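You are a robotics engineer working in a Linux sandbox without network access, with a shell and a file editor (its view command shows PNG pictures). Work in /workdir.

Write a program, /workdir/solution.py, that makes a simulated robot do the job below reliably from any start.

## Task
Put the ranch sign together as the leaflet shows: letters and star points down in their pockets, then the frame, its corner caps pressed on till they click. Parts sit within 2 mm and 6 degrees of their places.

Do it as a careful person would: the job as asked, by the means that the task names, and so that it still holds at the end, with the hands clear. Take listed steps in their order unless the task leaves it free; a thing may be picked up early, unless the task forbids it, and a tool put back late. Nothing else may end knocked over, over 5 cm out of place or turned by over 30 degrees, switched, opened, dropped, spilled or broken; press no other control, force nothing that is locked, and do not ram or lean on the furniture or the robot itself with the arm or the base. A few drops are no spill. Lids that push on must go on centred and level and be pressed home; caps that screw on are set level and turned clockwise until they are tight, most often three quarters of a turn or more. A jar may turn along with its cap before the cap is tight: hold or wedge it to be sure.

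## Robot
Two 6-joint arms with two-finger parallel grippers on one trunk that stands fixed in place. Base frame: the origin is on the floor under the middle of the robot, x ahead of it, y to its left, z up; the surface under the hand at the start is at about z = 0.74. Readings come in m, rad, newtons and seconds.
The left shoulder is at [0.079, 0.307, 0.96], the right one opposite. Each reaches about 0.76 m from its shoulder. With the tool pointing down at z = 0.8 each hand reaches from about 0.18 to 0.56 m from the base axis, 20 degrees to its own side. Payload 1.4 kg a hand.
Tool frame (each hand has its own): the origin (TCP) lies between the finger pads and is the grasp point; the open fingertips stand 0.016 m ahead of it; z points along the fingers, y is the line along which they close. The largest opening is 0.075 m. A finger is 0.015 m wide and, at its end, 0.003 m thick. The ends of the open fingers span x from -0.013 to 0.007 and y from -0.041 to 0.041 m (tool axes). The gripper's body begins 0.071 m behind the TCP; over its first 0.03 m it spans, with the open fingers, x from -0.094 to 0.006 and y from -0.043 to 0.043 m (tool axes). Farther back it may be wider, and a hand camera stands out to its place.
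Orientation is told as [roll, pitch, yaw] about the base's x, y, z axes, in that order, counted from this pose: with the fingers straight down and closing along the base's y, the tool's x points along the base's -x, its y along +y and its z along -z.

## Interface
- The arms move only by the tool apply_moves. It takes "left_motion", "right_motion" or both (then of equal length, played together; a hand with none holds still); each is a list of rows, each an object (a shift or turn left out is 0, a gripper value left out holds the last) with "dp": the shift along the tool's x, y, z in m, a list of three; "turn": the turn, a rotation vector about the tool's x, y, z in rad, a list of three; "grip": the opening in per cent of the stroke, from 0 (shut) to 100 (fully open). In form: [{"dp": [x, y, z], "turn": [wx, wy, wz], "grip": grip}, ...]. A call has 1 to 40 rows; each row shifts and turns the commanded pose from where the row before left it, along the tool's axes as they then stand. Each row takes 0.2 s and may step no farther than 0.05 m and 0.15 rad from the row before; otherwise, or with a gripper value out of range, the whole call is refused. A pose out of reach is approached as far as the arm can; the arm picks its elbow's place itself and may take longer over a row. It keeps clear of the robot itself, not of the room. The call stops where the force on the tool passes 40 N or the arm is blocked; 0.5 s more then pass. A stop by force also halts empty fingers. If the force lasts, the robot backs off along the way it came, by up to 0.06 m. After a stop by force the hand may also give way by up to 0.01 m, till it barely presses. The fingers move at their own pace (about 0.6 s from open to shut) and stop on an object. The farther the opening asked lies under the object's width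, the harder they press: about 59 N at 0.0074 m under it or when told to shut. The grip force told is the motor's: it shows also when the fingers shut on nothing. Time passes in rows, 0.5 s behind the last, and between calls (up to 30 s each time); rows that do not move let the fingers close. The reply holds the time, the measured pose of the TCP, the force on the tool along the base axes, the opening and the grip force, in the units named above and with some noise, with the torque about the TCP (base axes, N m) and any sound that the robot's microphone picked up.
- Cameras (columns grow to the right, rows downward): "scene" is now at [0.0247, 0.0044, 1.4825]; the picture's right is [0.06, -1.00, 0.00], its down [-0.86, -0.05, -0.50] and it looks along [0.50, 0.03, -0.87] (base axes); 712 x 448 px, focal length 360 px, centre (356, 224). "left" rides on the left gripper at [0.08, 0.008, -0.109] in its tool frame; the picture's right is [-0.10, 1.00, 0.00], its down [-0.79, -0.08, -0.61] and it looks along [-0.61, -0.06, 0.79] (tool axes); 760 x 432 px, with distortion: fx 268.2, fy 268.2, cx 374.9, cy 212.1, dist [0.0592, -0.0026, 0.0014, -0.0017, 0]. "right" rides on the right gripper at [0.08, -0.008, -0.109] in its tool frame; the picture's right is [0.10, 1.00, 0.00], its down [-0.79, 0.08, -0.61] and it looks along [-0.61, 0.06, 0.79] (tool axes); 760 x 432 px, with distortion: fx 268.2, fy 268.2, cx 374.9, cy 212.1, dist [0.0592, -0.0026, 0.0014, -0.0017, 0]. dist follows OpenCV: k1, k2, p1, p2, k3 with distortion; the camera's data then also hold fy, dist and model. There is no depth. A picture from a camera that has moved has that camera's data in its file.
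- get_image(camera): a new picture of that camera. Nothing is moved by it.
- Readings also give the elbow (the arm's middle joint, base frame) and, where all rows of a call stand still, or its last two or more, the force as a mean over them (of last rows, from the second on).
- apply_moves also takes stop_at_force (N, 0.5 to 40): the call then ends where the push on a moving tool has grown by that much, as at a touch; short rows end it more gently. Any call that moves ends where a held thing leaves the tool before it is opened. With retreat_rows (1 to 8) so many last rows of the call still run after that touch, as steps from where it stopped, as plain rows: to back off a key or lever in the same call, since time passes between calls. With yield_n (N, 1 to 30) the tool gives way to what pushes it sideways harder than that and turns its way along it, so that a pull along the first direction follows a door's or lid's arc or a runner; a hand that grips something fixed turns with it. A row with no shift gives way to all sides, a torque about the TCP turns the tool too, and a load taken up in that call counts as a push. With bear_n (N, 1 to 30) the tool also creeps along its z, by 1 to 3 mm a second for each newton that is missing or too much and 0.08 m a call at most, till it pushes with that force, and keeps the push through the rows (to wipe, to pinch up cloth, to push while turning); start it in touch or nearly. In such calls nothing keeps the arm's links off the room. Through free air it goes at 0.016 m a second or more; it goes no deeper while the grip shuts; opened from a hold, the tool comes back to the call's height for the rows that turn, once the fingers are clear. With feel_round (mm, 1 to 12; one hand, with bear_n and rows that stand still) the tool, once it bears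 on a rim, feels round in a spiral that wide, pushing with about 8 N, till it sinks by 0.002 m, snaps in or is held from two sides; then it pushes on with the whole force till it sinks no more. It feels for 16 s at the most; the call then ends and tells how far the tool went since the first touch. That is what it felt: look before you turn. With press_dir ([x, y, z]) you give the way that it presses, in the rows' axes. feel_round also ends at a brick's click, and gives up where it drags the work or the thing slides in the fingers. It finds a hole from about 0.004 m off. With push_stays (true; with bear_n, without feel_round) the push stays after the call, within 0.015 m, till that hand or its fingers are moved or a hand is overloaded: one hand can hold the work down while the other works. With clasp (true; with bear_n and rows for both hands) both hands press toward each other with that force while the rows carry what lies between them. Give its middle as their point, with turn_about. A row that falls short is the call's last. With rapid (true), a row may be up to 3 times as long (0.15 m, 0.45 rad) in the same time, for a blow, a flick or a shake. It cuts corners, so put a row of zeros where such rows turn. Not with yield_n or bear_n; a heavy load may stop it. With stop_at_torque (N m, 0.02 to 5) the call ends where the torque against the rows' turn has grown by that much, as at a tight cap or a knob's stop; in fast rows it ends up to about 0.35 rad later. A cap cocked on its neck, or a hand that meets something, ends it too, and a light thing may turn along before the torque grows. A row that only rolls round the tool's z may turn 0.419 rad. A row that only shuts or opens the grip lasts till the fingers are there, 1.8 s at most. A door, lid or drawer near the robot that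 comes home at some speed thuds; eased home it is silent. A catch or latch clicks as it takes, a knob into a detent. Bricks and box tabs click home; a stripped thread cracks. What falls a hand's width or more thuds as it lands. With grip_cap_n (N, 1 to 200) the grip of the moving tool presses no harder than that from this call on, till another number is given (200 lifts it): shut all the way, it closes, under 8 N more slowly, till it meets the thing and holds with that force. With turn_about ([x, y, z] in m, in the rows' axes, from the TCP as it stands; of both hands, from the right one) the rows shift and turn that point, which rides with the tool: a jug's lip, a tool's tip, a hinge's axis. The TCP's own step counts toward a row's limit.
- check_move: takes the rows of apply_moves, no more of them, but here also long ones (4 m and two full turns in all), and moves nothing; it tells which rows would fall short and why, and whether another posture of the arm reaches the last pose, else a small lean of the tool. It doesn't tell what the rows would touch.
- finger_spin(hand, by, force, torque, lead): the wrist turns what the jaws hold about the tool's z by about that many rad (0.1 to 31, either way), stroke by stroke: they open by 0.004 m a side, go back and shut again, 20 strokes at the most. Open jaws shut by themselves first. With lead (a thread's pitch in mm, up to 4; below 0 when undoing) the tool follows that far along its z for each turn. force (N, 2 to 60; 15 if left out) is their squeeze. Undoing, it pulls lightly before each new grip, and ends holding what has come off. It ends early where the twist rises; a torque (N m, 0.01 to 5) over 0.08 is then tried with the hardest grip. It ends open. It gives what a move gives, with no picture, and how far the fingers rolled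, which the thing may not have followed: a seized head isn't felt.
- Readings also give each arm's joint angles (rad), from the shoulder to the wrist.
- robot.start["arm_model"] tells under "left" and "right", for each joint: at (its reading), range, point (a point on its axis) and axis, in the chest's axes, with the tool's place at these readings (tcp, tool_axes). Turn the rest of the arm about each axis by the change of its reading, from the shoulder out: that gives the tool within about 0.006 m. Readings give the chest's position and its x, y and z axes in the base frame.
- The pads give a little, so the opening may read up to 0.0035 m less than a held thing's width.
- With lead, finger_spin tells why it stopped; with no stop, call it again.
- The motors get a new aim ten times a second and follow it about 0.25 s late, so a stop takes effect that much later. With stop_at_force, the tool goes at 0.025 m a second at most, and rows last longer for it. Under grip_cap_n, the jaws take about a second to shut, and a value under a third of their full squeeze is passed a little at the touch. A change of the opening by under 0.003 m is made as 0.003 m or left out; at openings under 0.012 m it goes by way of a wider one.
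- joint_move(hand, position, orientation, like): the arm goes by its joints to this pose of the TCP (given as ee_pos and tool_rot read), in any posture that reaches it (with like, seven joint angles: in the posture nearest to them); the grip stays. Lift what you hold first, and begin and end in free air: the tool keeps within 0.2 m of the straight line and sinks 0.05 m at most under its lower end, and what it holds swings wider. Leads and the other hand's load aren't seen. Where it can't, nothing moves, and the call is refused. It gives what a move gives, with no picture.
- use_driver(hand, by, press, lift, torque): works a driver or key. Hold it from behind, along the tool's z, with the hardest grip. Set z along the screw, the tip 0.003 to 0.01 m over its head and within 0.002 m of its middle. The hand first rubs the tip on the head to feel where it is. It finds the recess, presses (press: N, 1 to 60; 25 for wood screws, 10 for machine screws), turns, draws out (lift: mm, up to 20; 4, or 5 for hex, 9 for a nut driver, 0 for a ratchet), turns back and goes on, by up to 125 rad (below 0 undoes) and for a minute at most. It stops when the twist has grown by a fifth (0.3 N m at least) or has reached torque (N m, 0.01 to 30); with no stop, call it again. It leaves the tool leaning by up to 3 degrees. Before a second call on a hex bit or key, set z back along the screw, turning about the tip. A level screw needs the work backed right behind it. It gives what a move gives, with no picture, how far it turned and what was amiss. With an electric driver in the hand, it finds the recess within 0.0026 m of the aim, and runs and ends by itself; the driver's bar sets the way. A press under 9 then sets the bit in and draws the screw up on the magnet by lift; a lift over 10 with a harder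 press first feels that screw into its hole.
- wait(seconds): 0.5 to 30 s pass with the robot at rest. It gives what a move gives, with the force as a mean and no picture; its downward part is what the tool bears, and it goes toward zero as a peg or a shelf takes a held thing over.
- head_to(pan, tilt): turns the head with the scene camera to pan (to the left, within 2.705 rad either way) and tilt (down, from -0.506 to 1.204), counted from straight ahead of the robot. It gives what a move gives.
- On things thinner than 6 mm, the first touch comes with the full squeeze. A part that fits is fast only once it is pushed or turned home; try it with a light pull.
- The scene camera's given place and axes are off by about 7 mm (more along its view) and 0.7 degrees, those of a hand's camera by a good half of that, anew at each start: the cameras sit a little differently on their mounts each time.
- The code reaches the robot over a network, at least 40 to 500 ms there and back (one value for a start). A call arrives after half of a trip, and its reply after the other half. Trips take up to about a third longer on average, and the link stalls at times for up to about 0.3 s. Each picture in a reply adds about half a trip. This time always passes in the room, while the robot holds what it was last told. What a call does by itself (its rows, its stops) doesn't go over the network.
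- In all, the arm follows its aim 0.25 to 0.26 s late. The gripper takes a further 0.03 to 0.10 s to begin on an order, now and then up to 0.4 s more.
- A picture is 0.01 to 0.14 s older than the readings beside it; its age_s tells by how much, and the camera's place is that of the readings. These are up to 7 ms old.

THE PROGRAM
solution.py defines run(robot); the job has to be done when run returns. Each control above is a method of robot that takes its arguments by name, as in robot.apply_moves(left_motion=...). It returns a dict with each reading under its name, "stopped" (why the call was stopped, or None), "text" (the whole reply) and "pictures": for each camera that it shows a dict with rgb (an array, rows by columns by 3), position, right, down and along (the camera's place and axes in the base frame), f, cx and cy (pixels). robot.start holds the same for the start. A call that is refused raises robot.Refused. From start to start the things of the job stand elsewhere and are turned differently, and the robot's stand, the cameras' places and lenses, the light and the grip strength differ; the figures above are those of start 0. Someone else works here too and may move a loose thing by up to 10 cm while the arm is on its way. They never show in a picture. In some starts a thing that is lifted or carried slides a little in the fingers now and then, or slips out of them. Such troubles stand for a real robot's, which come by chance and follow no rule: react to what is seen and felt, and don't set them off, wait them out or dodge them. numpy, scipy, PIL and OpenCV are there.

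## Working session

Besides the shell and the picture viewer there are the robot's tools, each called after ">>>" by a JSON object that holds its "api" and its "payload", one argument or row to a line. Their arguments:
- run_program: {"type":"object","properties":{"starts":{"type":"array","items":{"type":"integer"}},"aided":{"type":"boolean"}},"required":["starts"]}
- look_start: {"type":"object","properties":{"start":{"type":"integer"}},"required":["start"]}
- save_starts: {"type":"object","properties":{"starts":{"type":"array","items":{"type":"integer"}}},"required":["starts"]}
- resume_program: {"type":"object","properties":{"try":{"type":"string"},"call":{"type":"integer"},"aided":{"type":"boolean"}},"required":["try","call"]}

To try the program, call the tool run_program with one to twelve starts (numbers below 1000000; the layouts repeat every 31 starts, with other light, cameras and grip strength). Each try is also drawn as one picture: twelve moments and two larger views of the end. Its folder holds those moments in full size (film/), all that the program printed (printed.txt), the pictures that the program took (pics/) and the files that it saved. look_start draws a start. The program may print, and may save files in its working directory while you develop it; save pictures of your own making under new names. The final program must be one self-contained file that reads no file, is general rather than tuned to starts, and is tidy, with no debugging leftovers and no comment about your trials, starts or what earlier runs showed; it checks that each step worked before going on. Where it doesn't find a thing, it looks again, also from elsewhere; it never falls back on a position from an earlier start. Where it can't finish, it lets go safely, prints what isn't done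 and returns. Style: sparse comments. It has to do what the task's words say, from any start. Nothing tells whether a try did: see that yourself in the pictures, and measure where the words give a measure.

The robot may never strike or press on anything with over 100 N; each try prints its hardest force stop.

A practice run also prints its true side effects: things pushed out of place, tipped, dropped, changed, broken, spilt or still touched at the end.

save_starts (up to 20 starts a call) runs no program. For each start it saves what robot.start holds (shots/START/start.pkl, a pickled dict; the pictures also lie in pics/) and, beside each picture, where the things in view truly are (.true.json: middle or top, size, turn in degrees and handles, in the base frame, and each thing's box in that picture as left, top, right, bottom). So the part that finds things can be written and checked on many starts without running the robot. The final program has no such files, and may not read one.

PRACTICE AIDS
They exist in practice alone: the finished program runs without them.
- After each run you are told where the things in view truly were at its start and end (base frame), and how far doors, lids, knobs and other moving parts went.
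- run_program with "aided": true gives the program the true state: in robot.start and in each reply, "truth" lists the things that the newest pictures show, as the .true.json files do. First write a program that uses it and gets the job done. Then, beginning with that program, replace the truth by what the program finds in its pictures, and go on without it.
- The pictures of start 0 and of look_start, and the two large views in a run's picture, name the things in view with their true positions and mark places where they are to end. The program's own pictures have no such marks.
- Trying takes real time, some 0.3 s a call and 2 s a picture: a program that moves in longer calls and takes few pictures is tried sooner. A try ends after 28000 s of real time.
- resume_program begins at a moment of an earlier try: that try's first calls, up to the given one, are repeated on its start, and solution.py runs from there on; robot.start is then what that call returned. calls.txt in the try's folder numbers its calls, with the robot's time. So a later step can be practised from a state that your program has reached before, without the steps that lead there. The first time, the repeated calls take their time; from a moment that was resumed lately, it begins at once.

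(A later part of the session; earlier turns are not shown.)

>>> {"api": "run_program", "payload": {
  "starts": [4,24,28],
  "aided": true
}}

```text
start 4: the program ran to its end; ended at 206 s after 103 calls; force stops 1, the hardest at 40 N; side effects: ranch a is still touched; picture: runs/010_start4/film.png
truly, at the start (base frame, m): wooden r letter middle [0.269, -0.348, 0.749], turned 151.0 degrees; wooden a letter middle [0.413, -0.239, 0.749], turned -121.0 degrees; wooden n letter middle [0.472, -0.329, 0.749], turned -98.0 degrees; wooden c letter middle [0.215, 0.017, 0.749], turned -126.0 degrees; wooden h letter middle [0.264, -0.436, 0.749], turned 36.0 degrees; star point middle [0.231, -0.191, 0.751], turned 19.0 degrees; star point middle [0.599, -0.331, 0.751], turned 28.0 degrees; star point middle [0.299, -0.186, 0.751], turned 167.0 degrees; star point middle [0.371, -0.371, 0.751], turned 23.0 degrees; star point middle [0.486, -0.189, 0.751], turned -79.0 degrees; short frame rail middle [0.315, 0.286, 0.748], turned 6.0 degrees; long frame rail middle [0.389, 0.387, 0.748], turned 1.0 degrees; short frame rail middle [0.396, 0.538, 0.748], turned -171.0 degrees; long frame rail middle [0.37, 0.443, 0.748], turned -3.0 degrees; corner cap middle [0.397, -0.174, 0.748], turned -173.0 degrees; corner cap middle [0.298, -0.269, 0.748], turned 117.0 degrees
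truly, at the end (base frame, m): wooden r letter middle [0.332, 0.152, 0.762], turned -90.0 degrees; wooden a letter middle [0.33, 0.101, 0.765], turned -87.0 degrees; wooden n letter middle [0.472, -0.329, 0.749], turned -98.0 degrees; wooden c letter middle [0.215, 0.017, 0.749], turned -126.0 degrees; wooden h letter middle [0.264, -0.436, 0.749], turned 36.0 degrees; star point middle [0.231, -0.191, 0.751], turned 19.0 degrees; star point middle [0.599, -0.331, 0.751], turned 28.0 degrees; star point middle [0.299, -0.186, 0.751], turned 167.0 degrees; star point middle [0.371, -0.371, 0.751], turned 23.0 degrees; star point middle [0.486, -0.189, 0.751], turned -79.0 degrees; short frame rail middle [0.315, 0.286, 0.748], turned 6.0 degrees; long frame rail middle [0.389, 0.387, 0.748], turned 1.0 degrees; short frame rail middle [0.396, 0.538, 0.748], turned -171.0 degrees; long frame rail middle [0.37, 0.443, 0.748], turned -3.0 degrees; corner cap middle [0.397, -0.174, 0.748], turned -173.0 degrees; corner cap middle [0.298, -0.269, 0.748], turned 117.0 degrees
  0.17] b0.68 p0.67 slip 0.4/0.5
near False [ 2.27 -0.62  0.43 -0.06 -0.34 -0.43] b0.78 p0.67 slip 0.2/0.2 51.9
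   step [ 1.94 -1.09 -1.07  0.02 -0.28 -0.32] [-1.0, -2.2, 1.4]
   step [ 2.04 -0.89 -1.37  0.02 -0.28 -0.32] [-0.8, -0.8, 4.2]
   step [ 1.87 -0.94 -1.87  0.13 -0.34 -0.28] [-0.5, -1.2, 4.4]
down [ 2.19 -0.65  0.11  0.08 -0.26 -0.38] b0.80 p0.66 slip 0.0/0.1 56.8 [-0.5, -1.2, 4.4]
hover [ 5.75 -2.56 13.3  -0.08 -0.97 -0.71] b0.77 p0.65 slip 0.1/0.2
near False [ 2.   -1.67  0.37 -0.1  -0.19 -0.06] b0.77 p0.66 slip 0.1/0.1 67.7
    [] 
down [-0.02  1.09 -4.77  0.73  0.21  0.43] b0.74 p0.69 slip 0.1/0.2 87.1 [-4.2, -4.7, 8.2]
hover [-0.    1.2  -4.54  0.95  0.27  0.45] b0.75 p0.69 slip 0.1/0.2
near False [ 3.99 -0.74  1.52 -0.2   1.13 -0.94] b0.79 p0.34 slip 0.9/1.5 98.1
   STOP stopped in row 3 (right hand): the force on the tool passed its limit at 40 N (the readings are from after the stop); the commanded pose is now the me
    ['stops so far: 1, the hardest at 40 N', 'stopped in row 3 (right hand): the force on the tool passed its limit at 40 N (the readings are from after the stop); the commanded pose is now the measured one'] 
down [-3.64 -4.25  1.05  0.54  2.41 -0.1 ] b0.72 p0.01 slip 5.7/0.4 103.9 [0.2, 1.1, 1.2]
pick letter A lean 10 board True 0.74 [-0.7  -0.46 -0.23 -0.02 -0.01  0.43]
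  down [-2.1   1.78  1.52  0.13 -0.24 -0.02] False [ 0.77  0.71 -1.39  0.71 -0.04  0.17]
  held 0.0403 0.51 [ 0.34  3.32 -2.72  0.52 -0.33  1.95]
hover [ 2.13 -0.53 10.92  0.12 -0.6  -0.34] b0.70 p0.33 slip 0.3/0.2
near False [-0.02  0.64  4.46  0.37 -0.14 -0.33] b0.70 p0.31 slip 0.1/0.1 136.7
   step [-1.51  0.34 -1.95  0.17  0.25 -0.25] [-0.8, -0.8, 0.2]
   step [-1.1   0.13 -2.74  0.17  0.25 -0.25] [0.5, -0.8, 3.2]
   step [-1.01  0.43 -3.04  0.17  0.25 -0.25] [-0.5, -0.1, 6.2]
down [-0.66 -0.16 -2.28  0.24  0.08 -0.31] b0.67 p0.29 slip 0.1/0.1 141.4 [-0.5, -0.1, 6.2]
hover [ 1.37 -2.33 11.74 -0.24 -0.23 -0.45] b0.70 p0.34 slip 0.1/0.2
near False [-0.22 -0.22  3.58 -0.09  0.16 -0.  ] b0.66 p0.34 slip 0.1/0.1 152.6
    ['stops so far: 1, the hardest at 40 N'] 
down [-1.21  0.54 -1.26  1.03  1.92  0.07] b0.67 p0.27 slip 0.1/0.1 171.6 [-1.5, -2.2, 7.3]
hover [ 3.78 -2.48  1.06  0.24  0.63 -0.09] b0.67 p0.33 slip 0.1/0.1
near False [ 1.93  0.55  5.58  0.13  0.07 -0.66] b0.68 p0.13 slip 1.1/0.3 182.8
    ['stops so far: 1, the hardest at 40 N'] 
down [143.14  -3.56 -54.57   1.36   1.49  -2.6 ] b0.66 p0.05 slip 214.4/1.0 202.2 [-2.6, -2.5, 8.7]
real 284 cpu 8

start 24: the program crashed; ended at 176 s after 99 calls; force stops 0; side effects: ranch a is still touched; picture: runs/010_start24/film.png
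truly, at the start (base frame, m): wooden r letter middle [0.29, -0.453, 0.749], turned 78.0 degrees; wooden a letter middle [0.41, -0.236, 0.749], turned -71.0 degrees; wooden n letter middle [0.395, -0.405, 0.749], turned 97.0 degrees; wooden c letter middle [0.227, -0.319, 0.749], turned 155.0 degrees; wooden h letter middle [0.25, -0.539, 0.749], turned -115.0 degrees; star point middle [0.599, -0.313, 0.751], turned -116.0 degrees; star point middle [0.347, -0.522, 0.751], turned -155.0 degrees; star point middle [0.325, -0.285, 0.751], turned -105.0 degrees; star point middle [0.219, -0.147, 0.751], turned 145.0 degrees; star point middle [0.311, -0.347, 0.751], turned -173.0 degrees; short frame rail middle [0.289, 0.219, 0.748], turned 175.0 degrees; long frame rail middle [0.385, 0.352, 0.748], turned 1.0 degrees; short frame rail middle [0.346, 0.298, 0.748], turned -1.0 degrees; long frame rail middle [0.414, 0.459, 0.748], turned 5.0 degrees; corner cap middle [0.533, -0.298, 0.748], turned 154.0 degrees; corner cap middle [0.549, -0.049, 0.748], turned 112.0 degrees
truly, at the end (base frame, m): wooden r letter middle [0.321, 0.102, 0.767], turned -93.0 degrees; wooden a letter middle [0.342, 0.057, 0.773], turned -3.0 degrees; wooden n letter middle [0.395, -0.405, 0.749], turned 97.0 degrees; wooden h letter middle [0.25, -0.539, 0.749], turned -115.0 degrees; star point middle [0.599, -0.313, 0.751], turned -116.0 degrees; star point middle [0.347, -0.522, 0.751], turned -155.0 degrees; star point middle [0.219, -0.147, 0.751], turned 145.0 degrees; short frame rail middle [0.289, 0.219, 0.748], turned 175.0 degrees; long frame rail middle [0.385, 0.352, 0.748], turned 1.0 degrees; short frame rail middle [0.346, 0.298, 0.748], turned -1.0 degrees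; long frame rail middle [0.414, 0.459, 0.748], turned 5.0 degrees; corner cap middle [0.533, -0.298, 0.748], turned 154.0 degrees; corner cap middle [0.549, -0.049, 0.748], turned 112.0 degrees; corner cap middle [0.544, -0.223, 0.748], turned 143.0 degrees; corner cap middle [0.614, -0.225, 0.748], turned -40.0 degrees; pocketed backer board middle [0.384, 0.001, 0.761], turned -90.0 degrees
lip 0.5/0.1 94.0 [0.7, 2.6, 11.1]
pick letter A lean 0 board True 0.74 [ 0.49 -0.3  -0.17 -0.02 -0.02  0.12]
  down [-1.89 -0.89  2.55  0.01  1.26  0.35] True [ 0.57 -0.44 -0.11 -0.28  0.14  0.25]
  held 0.0161 0.13 [-0.16  0.95 -1.96 -0.8  -0.15 -2.54]
hover [27.12 -5.41 -1.15 -1.69 -5.98  0.26] b0.71 p0.13 slip 0.3/0.9
near False [14.57 -0.55 -1.18 -0.42 -2.67  1.2 ] b0.61 p0.15 slip 0.3/0.8 118.3
   step [15.22 -0.26 -1.93 -0.22 -2.87  1.19] [2.2, -9.2, 1.9]
   step [15.52  0.02 -2.62 -0.23 -2.75  1.19] [3.0, -8.3, 5.9]
   step [15.31  0.02 -2.82 -0.23 -2.75  1.19] [2.0, -8.7, 7.3]
down [14.6   0.12 -1.74 -0.12 -2.47  0.69] b0.60 p0.13 slip 0.4/0.5 122.1 [2.0, -8.7, 7.3]
hover [21.34 -3.2  -1.62 -0.8  -4.27 -0.46] b0.60 p0.15 slip 0.4/0.7
near False [-1.75  0.99  5.46  0.13  0.13  1.02] b0.63 p0.09 slip 0.3/0.6 130.4
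    [] 
down [-8.03  4.78 -2.51  1.46  5.18  0.96] b0.62 p0.12 slip 0.3/0.1 149.2 [-1.7, -2.3, 8.1]
hover [-7.95  4.76 -1.81  1.86  4.76  1.39] b0.62 p0.13 slip 0.4/0.4
near False [-1.37 -1.63  4.81 -0.04  0.15  0.48] b0.73 p0.12 slip 0.1/0.3 157.2
    [] 
real 287 cpu 9
Traceback (most recent call last):
  File "solution.py", line 5, in run
    try: job(g)
         ~~~^^^
  File "solution.py", line 27, in job
    E,s=measure(arm,bench,G); print('down',s,link.now['clock'],arm.reading('contact_force'))
        ~~~~~~~^^^^^^^^^^^^^
  File "/workdir/dev/rig.py", line 58, in measure
    s=Sight(bench,arm); b=s.board(2); f=s.in_hand(sig); slip=mmdeg(inv(arm.grasp)@f.T); arm.grasp=f.T
                                                             ~~~~~^^^^^^^^^^^^^^^^^^^^
  File "/workdir/dev/rig.py", line 21, in mmdeg
    def mmdeg(T): return (to_vec(T)/spread(1,1,1,1,1,1)).round(2)
                          ~~~~~~^^^
  File "/workdir/src/a_geom.py", line 58, in to_vec
    return np.r_[T[:3, 3], Rotation.from_matrix(T[:3, :3]).as_rotvec()]
                           ~~~~~~~~~~~~~~~~~~~~^^^^^^^^^^^
  File "scipy/spatial/transform/_rotation.pyx", line 1143, in scipy.spatial.transform._rotation.Rotation.from_matrix
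ValueError: Non-positive determinant (left-handed or null coordinate frame) in rotation matrix 0: [[6755328.0426 -590659.3434 -422236.5948]
 [-601441.4295   52590.4104   37588.0981]
 [-411750.2709   35997.2886   25743.6621]].

start 28: the program ran to its end; ended at 228 s after 106 calls; force stops 1, the hardest at 40 N; side effects: ranch r is still touched; picture: runs/010_start28/film.png
truly, at the start (base frame, m): wooden r letter middle [0.409, -0.521, 0.749], turned 55.0 degrees; wooden a letter middle [0.461, -0.255, 0.749], turned -14.0 degrees; wooden n letter middle [0.632, -0.501, 0.749], turned 86.0 degrees; wooden c letter middle [0.544, -0.331, 0.749], turned -22.0 degrees; wooden h letter middle [0.339, -0.297, 0.749], turned -7.0 degrees; star point middle [0.535, -0.503, 0.751], turned 79.0 degrees; star point middle [0.373, -0.384, 0.751], turned -95.0 degrees; star point middle [0.564, -0.256, 0.751], turned 47.0 degrees; star point middle [0.64, -0.306, 0.751], turned -131.0 degrees; star point middle [0.596, -0.191, 0.751], turned 15.0 degrees; short frame rail middle [0.444, 0.232, 0.748], turned 4.0 degrees; long frame rail middle [0.466, 0.353, 0.748], turned 3.0 degrees; short frame rail middle [0.437, 0.296, 0.748], turned 178.0 degrees; long frame rail middle [0.406, 0.502, 0.748], turned -156.0 degrees; corner cap middle [0.475, -0.401, 0.748], turned 89.0 degrees; corner cap middle [0.366, -0.433, 0.748], turned 65.0 degrees
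truly, at the end (base frame, m): wooden r letter middle [0.354, -0.01, 0.771], turned -172.0 degrees; wooden a letter middle [0.396, -0.245, 0.749], turned -22.0 degrees; wooden n letter middle [0.632, -0.531, 0.749], turned 96.0 degrees; wooden c letter middle [0.544, -0.331, 0.749], turned -22.0 degrees; wooden h letter middle [0.339, -0.297, 0.749], turned -7.0 degrees; star point middle [0.535, -0.503, 0.751], turned 79.0 degrees; star point middle [0.373, -0.384, 0.751], turned -95.0 degrees; star point middle [0.564, -0.256, 0.751], turned 47.0 degrees; star point middle [0.657, -0.477, 0.751], turned -51.0 degrees; star point middle [0.594, -0.499, 0.751], turned -42.0 degrees; short frame rail middle [0.444, 0.232, 0.748], turned 4.0 degrees; long frame rail middle [0.466, 0.353, 0.748], turned 3.0 degrees; short frame rail middle [0.437, 0.296, 0.748], turned 178.0 degrees; long frame rail middle [0.406, 0.502, 0.748], turned -156.0 degrees; corner cap middle [0.475, -0.401, 0.748], turned 89.0 degrees; corner cap middle [0.366, -0.433, 0.748], turned 65.0 degrees
wn [-0.72  1.39 -0.64  0.57 -0.08 -0.26] True [ 0.85  0.16  0.6   0.2  -0.15  0.22]
  held 0.0508 0.63 [ 0.34 -1.77  1.69 -0.06  1.04 -0.16]
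hover [ 0.92 -1.01 11.88 -0.13 -0.47  0.35] b0.83 p0.72 slip 0.4/0.1
near False [-0.86 -1.93  2.71 -0.23  0.39  0.57] b0.79 p0.64 slip 0.0/0.2 60.2
   step [-1.66 -2.44 -1.87 -0.05  0.66  0.8 ] [-1.2, -0.9, 1.2]
   step [-1.56 -2.04 -2.17 -0.05  0.66  0.8 ] [-2.6, -2.4, 2.7]
   step [-1.66 -2.04 -2.37 -0.05  0.66  0.8 ] [-2.1, -2.2, 2.9]
down [-1.95 -1.32 -0.95 -0.03  0.76  0.82] b0.81 p0.64 slip 0.1/0.1 64.7 [-2.1, -2.2, 2.9]
hover [ 1.07 -3.36 11.45 -0.73  0.06  1.18] b0.82 p0.69 slip 0.1/0.1
near False [-0.78  2.12  5.12  0.05  0.11 -0.06] b0.79 p0.65 slip 0.1/0.2 75.2
    [] 
down [-1.95  2.65 -1.47  1.24  1.05  0.18] b0.74 p0.65 slip 0.4/1.1 94.8 [-1.9, 1.3, 9.7]
hover [ 4.45  5.66 -0.08  0.73  0.47  0.11] b0.77 p0.63 slip 0.4/0.2
near False [ 2.12  0.43  3.93 -0.29 -0.37 -1.48] b0.75 p0.07 slip 0.8/1.4 105.3
    [] 
down [-1.03  6.48  2.89  3.95  1.88 -2.6 ] b0.68 p0.05 slip 4.9/0.3 125.6 [-1.4, -3.9, 11.0]
pick letter N lean 35 board False 0.09 [  8.81 -10.12  -0.01   0.01   0.    -3.11]
  down [ 1.4   5.52  8.06  1.21 -0.49 -0.1 ] False [ 3.96  4.76  5.56  1.12 -0.98 -0.23]
  held 0.0512 0.13 [ 5.99 -3.22  1.18  0.55 -1.32 -5.93]
   STOP stopped in row 22 (right hand): the force on the tool passed its limit at 40 N (the readings are from after the stop); the commanded pose is now the m
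hover [  6.17 -15.77  -9.58   0.12  -0.06   0.37] b0.82 p0.11 slip 0.3/0.2
near False [-0.11  3.13  6.05  0.49 -0.02 -0.77] b0.74 p0.13 slip 0.7/0.5 160.1
   step [-0.54  2.99  1.4   0.85 -0.04 -0.48] [-0.2, 0.4, 0.4]
   step [ 2.33  0.01 -6.68  0.23 -0.73 -0.45] [-0.6, -0.7, 0.1]
   step [  1.87   0.89 -10.49   0.45  -0.61  -0.5 ] [-0.8, 0.7, 1.0]
down [ 1.65  1.41 -9.89  0.18 -0.6  -0.56] b0.78 p0.09 slip 0.3/0.2 164.7 [-0.8, 0.7, 1.0]
hover [ 2.09  0.48  4.73 -0.   -0.7  -1.06] b0.77 p0.10 slip 0.7/0.6
near True [-1.56 -0.65  4.75 -0.62 -0.    0.2 ] b0.75 p0.08 slip 0.2/0.4 174.1
    ['stops so far: 1, the hardest at 40 N'] 
down [ -7.66   6.97 -10.42   8.     4.28  -1.45] b0.74 p0.07 slip 0.7/0.4 193.8 [-1.5, -1.4, 10.2]
hover [-7.33  1.83 -9.9   5.96  3.45 -0.44] b0.73 p0.09 slip 0.7/0.7
near False [-0.48 -3.1   3.15 -0.47  0.28  0.65] b0.75 p0.04 slip 0.4/0.3 204.5
    ['stops so far: 1, the hardest at 40 N'] 
down [-39.16  -7.07  -0.81   8.27   5.73  -0.23] b0.67 p0.14 slip 52.3/0.1 224.4 [-1.3, -1.7, 9.1]
real 324 cpu 8
```

```bash
cd /workdir; ls; wc -l src/*.py dev/*.py solution.py; cat src/a_geom.py src/b_mesh.py src/c_parts.py
```

```text
dev
pics
runs
shots
solution.py
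src
start0
view
   79 src/a_geom.py
   72 src/b_mesh.py
  113 src/c_parts.py
  222 src/d_view.py
  254 src/e_arm.py
  123 src/f_bench.py
  116 src/h_plan.py
   33 dev/ba.py
   69 dev/base0.py
   19 dev/c1.py
   25 dev/common.py
   13 dev/f1.py
   12 dev/f2.py
    8 dev/f3.py
   24 dev/f4.py
    9 dev/f5.py
   18 dev/f6.py
   18 dev/g1.py
   57 dev/g2.py
   16 dev/geo0.py
   29 dev/k1.py
   15 dev/m1.py
   48 dev/m2.py
   12 dev/m3.py
   58 dev/m4.py
   29 dev/m5.py
   60 dev/rig.py
    5 dev/s1.py
   20 dev/s2.py
   14 dev/tab.py
   29 dev/tab2.py
   10 dev/v1.py
   12 dev/v2.py
   37 dev/vis0.py
   32 solution.py
 1710 total
import numpy as np
import cv2
from scipy.ndimage import gaussian_filter1d, maximum_filter1d
from scipy.optimize import least_squares
from scipy.spatial.transform import Rotation

cv2.setNumThreads(1)
MM = 0.001
DEG = np.pi / 180


# ---------------------------------------------------------------- poses

def rx(a):
    c, s = np.cos(a), np.sin(a)
    return np.array([[1, 0, 0], [0, c, -s], [0, s, c]])


def ry(a):
    c, s = np.cos(a), np.sin(a)
    return np.array([[c, 0, s], [0, 1, 0], [-s, 0, c]])


def rz(a):
    c, s = np.cos(a), np.sin(a)
    return np.array([[c, -s, 0], [s, c, 0], [0, 0, 1]])


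def pose(R=None, p=(0, 0, 0)):
    T = np.eye(4)
    if R is not None:
        T[:3, :3] = R
    T[:3, 3] = p
    return T


def shift(x=0.0, y=0.0, z=0.0):
    return pose(None, (x, y, z))


def flat(x, y, z, yaw):
    return pose(rz(yaw), (x, y, z))


def inv(T):
    return pose(T[:3, :3].T, -T[:3, :3].T @ T[:3, 3])


def apply(T, X):
    return np.asarray(X) @ T[:3, :3].T + T[:3, 3]


def to_pose(v):
    return pose(cv2.Rodrigues(np.array(v[3:], float))[0], v[:3])


def to_vec(T):
    return np.r_[T[:3, 3], Rotation.from_matrix(T[:3, :3]).as_rotvec()]


def yaw_of(T):
    return np.arctan2(T[1, 0] - T[0, 1], T[0, 0] + T[1, 1])


def tilt_of(T):
    return np.arccos(np.clip(T[2, 2], -1, 1))


def wrap(a, period=2 * np.pi):
    return (a + period / 2) % period - period / 2


def norm(v):
    return float(np.linalg.norm(v))


def spread(x, y, z, tilt_x, tilt_y, yaw):
    """A pose's uncertainty, given in mm and degrees."""
    return np.array([x * MM, y * MM, z * MM, tilt_x * DEG, tilt_y * DEG, yaw * DEG])


# ---------------------------------------------------------------- shapes

class Shape:
    """Flat faces in painting order (by layer, then from far to near)."""

    def __init__(self):
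        self.V, self.faces = np.zeros((0, 3)), []

    def points(self, P):
        self.V = np.vstack([self.V, P])
        return list(range(len(self.V) - len(P), len(self.V)))

    def face(self, loops, colour, layer, smooth=False):
        self.faces.append((loops, colour, layer, smooth))

    def ring(self, outline, z):
        return self.points(np.c_[outline, np.full(len(outline), z)] * MM)

    def band(self, low, high, colour, layer, smooth=False):
        for k in range(len(low)):
            self.face([[low[k - 1], low[k], high[k], high[k - 1]]], colour, layer, smooth)

    def prism(self, outline, z0, z1, top, side, layer=0, holes=(), hole_z=None, hole_side=None):
        loops = []
        for k, line in enumerate([outline, *holes]):
            line = np.array(line, float)[::-1 if k else 1]
            loops.append(self.ring(line, z1))
            low = self.ring(line, hole_z if k and hole_z is not None else z0)
            self.band(low, loops[-1], hole_side if k and hole_side else side, layer, is_round(line))
        self.face(loops, top, layer + 1)
        return self

    def lathe(self, profile, colour, top, layer=0, at=(0, 0)):
        rings = [self.ring(circle(r, *at), z) for r, z in profile]
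        for low, high in zip(rings, rings[1:]):
            self.band(low, high, colour, layer, True)
        self.face([rings[-1]], top, layer + 1, top == colour)
        return self

    def done(self):
        normals, sides = [], {}
        for f, (loops, *_) in enumerate(self.faces):
            P = self.V[loops[0]]
            n = np.cross(P, np.roll(P, -1, 0)).sum(0)
            normals.append(n / norm(n))
            for loop in loops:
                for a, b in zip(loop, loop[1:] + loop[:1]):
                    sides.setdefault((min(a, b), max(a, b)), []).append(f)
        self.normals = np.array(normals)
        self.centres = np.array([self.V[f[0][0]].mean(0) for f in self.faces])
        self.colours = np.array([f[1] for f in self.faces], float)
        self.layers = np.array([f[2] for f in self.faces])
        self.edges = np.array([(a, b, f[0], f[-1]) for (a, b), f in sides.items()])
        smooth = np.array([f[3] for f in self.faces])
        f, g = self.edges[:, 2:].T
        self.soft = smooth[f] & smooth[g] & (f != g)
        return self


def circle(r, x=0.0, y=0.0, n=20):
    a = np.arange(n) * 2 * np.pi / n
    return np.c_[x + r * np.cos(a), y + r * np.sin(a)]


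def is_round(line):
    return len(line) == 20


def box(x, y):
    return np.array([(-x, -y), (x, -y), (x, y), (-x, y)], float)


# ---------------------------------------------------------------- the kit (mm; x right and y up on the sign)

TABLE_Z, FACE_Z = 0.74, 0.7575
POCKET, PIN_TOP = 4.4, 24.5
PINS = box(149, 103)
LETTERS = {
    "R": ([(-20, -26), (-9, -26), (-9, -6), (-2, -6), (7.5, -26), (20, -26), (10, -4.2), (18, 2), (18, 19),
           (11, 26), (-20, 26)], [[(-9, 4.6), (7.2, 4.6), (7.2, 15.8), (-9, 15.8)]]),
    "A": ([(-21, -26), (-9.7, -26), (-7, -16), (7, -16), (9.7, -26), (21, -26), (7, 26), (-7, 26)],
          [[(-4.7, -6.4), (4.7, -6.4), (0.8, 9), (-0.8, 9)]]),
    "N": ([(-20, -26), (-9, -26), (-9, 2), (-7, 2), (8, -26), (20, -26), (20, 26), (9, 26), (9, -2), (7, -2),
           (-8, 26), (-20, 26)], []),
    "C": ([(-20, -18), (-12, -26), (12, -26), (20, -18), (20, -8), (9, -8), (9, -15), (-9, -15), (-9, 15),
           (9, 15), (9, 8), (20, 8), (20, 18), (12, 26), (-12, 26), (-20, 18)], []),
    "H": ([(-20, -26), (-9, -26), (-9, -5.5), (9, -5.5), (9, -26), (20, -26), (20, 26), (9, 26), (9, 5.5),
           (-9, 5.5), (-9, 26), (-20, 26)], []),
}
KITE = np.array([(0, -23), (10.9, -8.25), (0.9, 23.1), (-0.9, 23.1), (-10.9, -8.25)])
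KITE_POCKET = np.array([(0, -23.6), (11.13, -8.05), (0, 27.1), (-11.13, -8.05)])
WOOD, WOOD_SIDE, BORE, IRON = (235, 175, 100), (130, 85, 40), (70, 40, 20), (50, 48, 46)


def grown(outline, by):
    P = np.array(outline, float)
    n = (np.roll(P, -1, 0) - P)[:, ::-1] * (1, -1)
    n /= np.linalg.norm(n, axis=1, keepdims=True)
    m = np.roll(n, 1, 0)
    return P + by * (n + m) / (1 + (n * m).sum(1, keepdims=True))


def star_shape():
    s = Shape()
    low, high, apex = s.ring(KITE, 0), s.ring(KITE, 16.8), s.ring([(0, -8.2)], 22.9)[0]
    s.band(low, high, (120, 30, 25), 0)
    for k in range(len(KITE)):
        s.face([[high[k - 1], high[k], apex]], (190, 55, 45), 1)
    return s


def rail_shape(half, lap_on_top):
    s, holes = Shape(), [circle(4.4, x) for x in (11 - half, half - 11)]
    for z, layer in ((0, 0), (8, 2)):
        if (z > 0) == lap_on_top:
            s.prism(box(half, 11), z, z + 8, WOOD, WOOD_SIDE, layer, holes, None, BORE)
        else:
            s.prism(box(half - 22.3, 11), z, z + 8, WOOD, WOOD_SIDE, layer)
    return s


class Kind:
    """A sort of part. Its frame lies in the middle of its underside; period is its symmetry about z."""

    def __init__(self, name, shape, outline, height, period, places):
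        self.name, self.shape, self.period = name, shape.done(), period
        self.outline, self.height = np.array(outline, float) * MM, height * MM
        self.radius = np.linalg.norm(self.outline, axis=1).max()
        self.places = [flat(x * MM, y * MM, z * MM, yaw) for x, y, z, yaw in places]


LETTER_KINDS = [Kind(name, Shape().prism(line, 0, 18, (235, 220, 185), (125, 95, 55), 0, holes), line, 18,
                     2 * np.pi / (1 + (name in "NH")), [(51 * (k - 2), -53.62, -POCKET, 0)])
                for k, (name, (line, holes)) in enumerate(LETTERS.items())]
STAR = Kind("star point", star_shape(), KITE, 23, 2 * np.pi,
            [(-27.8 * np.sin(a), 30.3 + 27.8 * np.cos(a), -POCKET, a) for a in np.arange(5) * 72 * DEG])
SHORT = Kind("short rail", rail_shape(114, False), box(114, 11), 16, np.pi,
             [(x, 0, 0, np.pi / 2) for x in (149, -149)])
LONG = Kind("long rail", rail_shape(160, True), box(160, 11), 16, np.pi, [(0, y, 0, 0) for y in (103, -103)])
CAP = Kind("cap", Shape().lathe([(9.9, 0), (9.9, 11.7), (8.6, 13.7), (5.2, 15.5), (0.5, 16)], IRON, IRON),
           circle(10), 16, 0, [(x, y, 16, 0) for x, y in PINS])
KINDS = LETTER_KINDS + [STAR, SHORT, LONG, CAP]


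def board_shape():
    pockets = [grown(LETTERS[k.name][0], 0.27) + k.places[0][:2, 3] / MM for k in LETTER_KINDS]
    pockets += [KITE_POCKET @ T[:2, :2].T + T[:2, 3] / MM for T in STAR.places]
    s = Shape().prism(box(178.9, 132.8), -17.5, -8.4, (205, 150, 90), (120, 80, 40))
    s.face([s.ring(box(140, 95), -POCKET)], (160, 100, 55), 2)
    return s.prism(box(160, 114.2), -8.4, 0, (105, 72, 52), (40, 22, 12), 3, pockets, -POCKET).done()


def pin_shape(foot):
    return Shape().lathe([(4, foot), (4, PIN_TOP - 1), (3, PIN_TOP)], (130, 100, 55), (235, 195, 135)).done()


BOARD, PIN = board_shape(), {foot: pin_shape(foot) for foot in (0, 8, 16)}

# The left gripper's outlines as its camera sees them (tool axes, mm), each with the way it goes as the jaws open.
PALM = [(0, [(-0.1, -39.7, -70.7), (0.5, 42.9, -70.8), (-0.5, 42.9, -79.7), (-14.3, 52.2, -83.5),
             (-13.9, 53.2, -120), (-13.8, -47.8, -120), (-17.8, -47.1, -74.1), (2.4, -35.4, -75.6)]),
        (1, [(5.7, -35, -64.8), (7.9, -32.2, -64.5), (5.9, 23.9, -63.1), (4.1, 25.3, -69.1), (-23.5, 25.5, -69),
             (-18.2, -35.6, -70.2), (7.3, -34.9, -69.6)])]
FINGERS = [(-1, [(6, -0.2, 15.6), (6.2, -2.8, 15.5), (6.6, -7.4, -12.1), (6.9, -24.7, -54.2), (7, -24.6, -62.3),
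                 (-44.3, -24.6, -62.4), (-46.7, 5.2, -62.5), (-52.3, -1.9, -40.8), (-17.5, -0.2, 1.6),
                 (-4.5, 0, 15.5)]),
           (1, [(6.2, 0.1, 14.9), (-4.4, 0.1, 15.3), (-17.6, 0.1, 0.9), (-45.1, 1.9, -30.6), (-40.6, -2.4, -61.8),
                (4, 25.4, -69.2), (6.2, 23.7, -49.7), (6.7, 7.5, -12.2), (6.3, 2.7, 15.7)])]


def gripper_shape(outlines, sign, width):
    s = Shape()
    for way, line in outlines:
        P = (np.array(line) * MM + (0, way * width / 2, 0)) * (1, sign, 1)
        facing = np.cross(P, np.roll(P, -1, 0)).sum(0) @ (lens_place(sign)[:3, 3] - P.mean(0)) > 0
        s.face([s.points(P)[::1 if facing else -1]], (52, 50, 48), 0)
    return s.done()


def lens_place(sign):
    axes = [(-0.0979 * sign, 0.9952, 0), (-0.7862, -0.0774 * sign, -0.6131), (-0.6101, -0.06 * sign, 0.7901)]
    u, _, v = np.linalg.svd(np.array(axes).T)
    return pose(u @ v, (0.0803, 0.0079 * sign, -0.1088))
```

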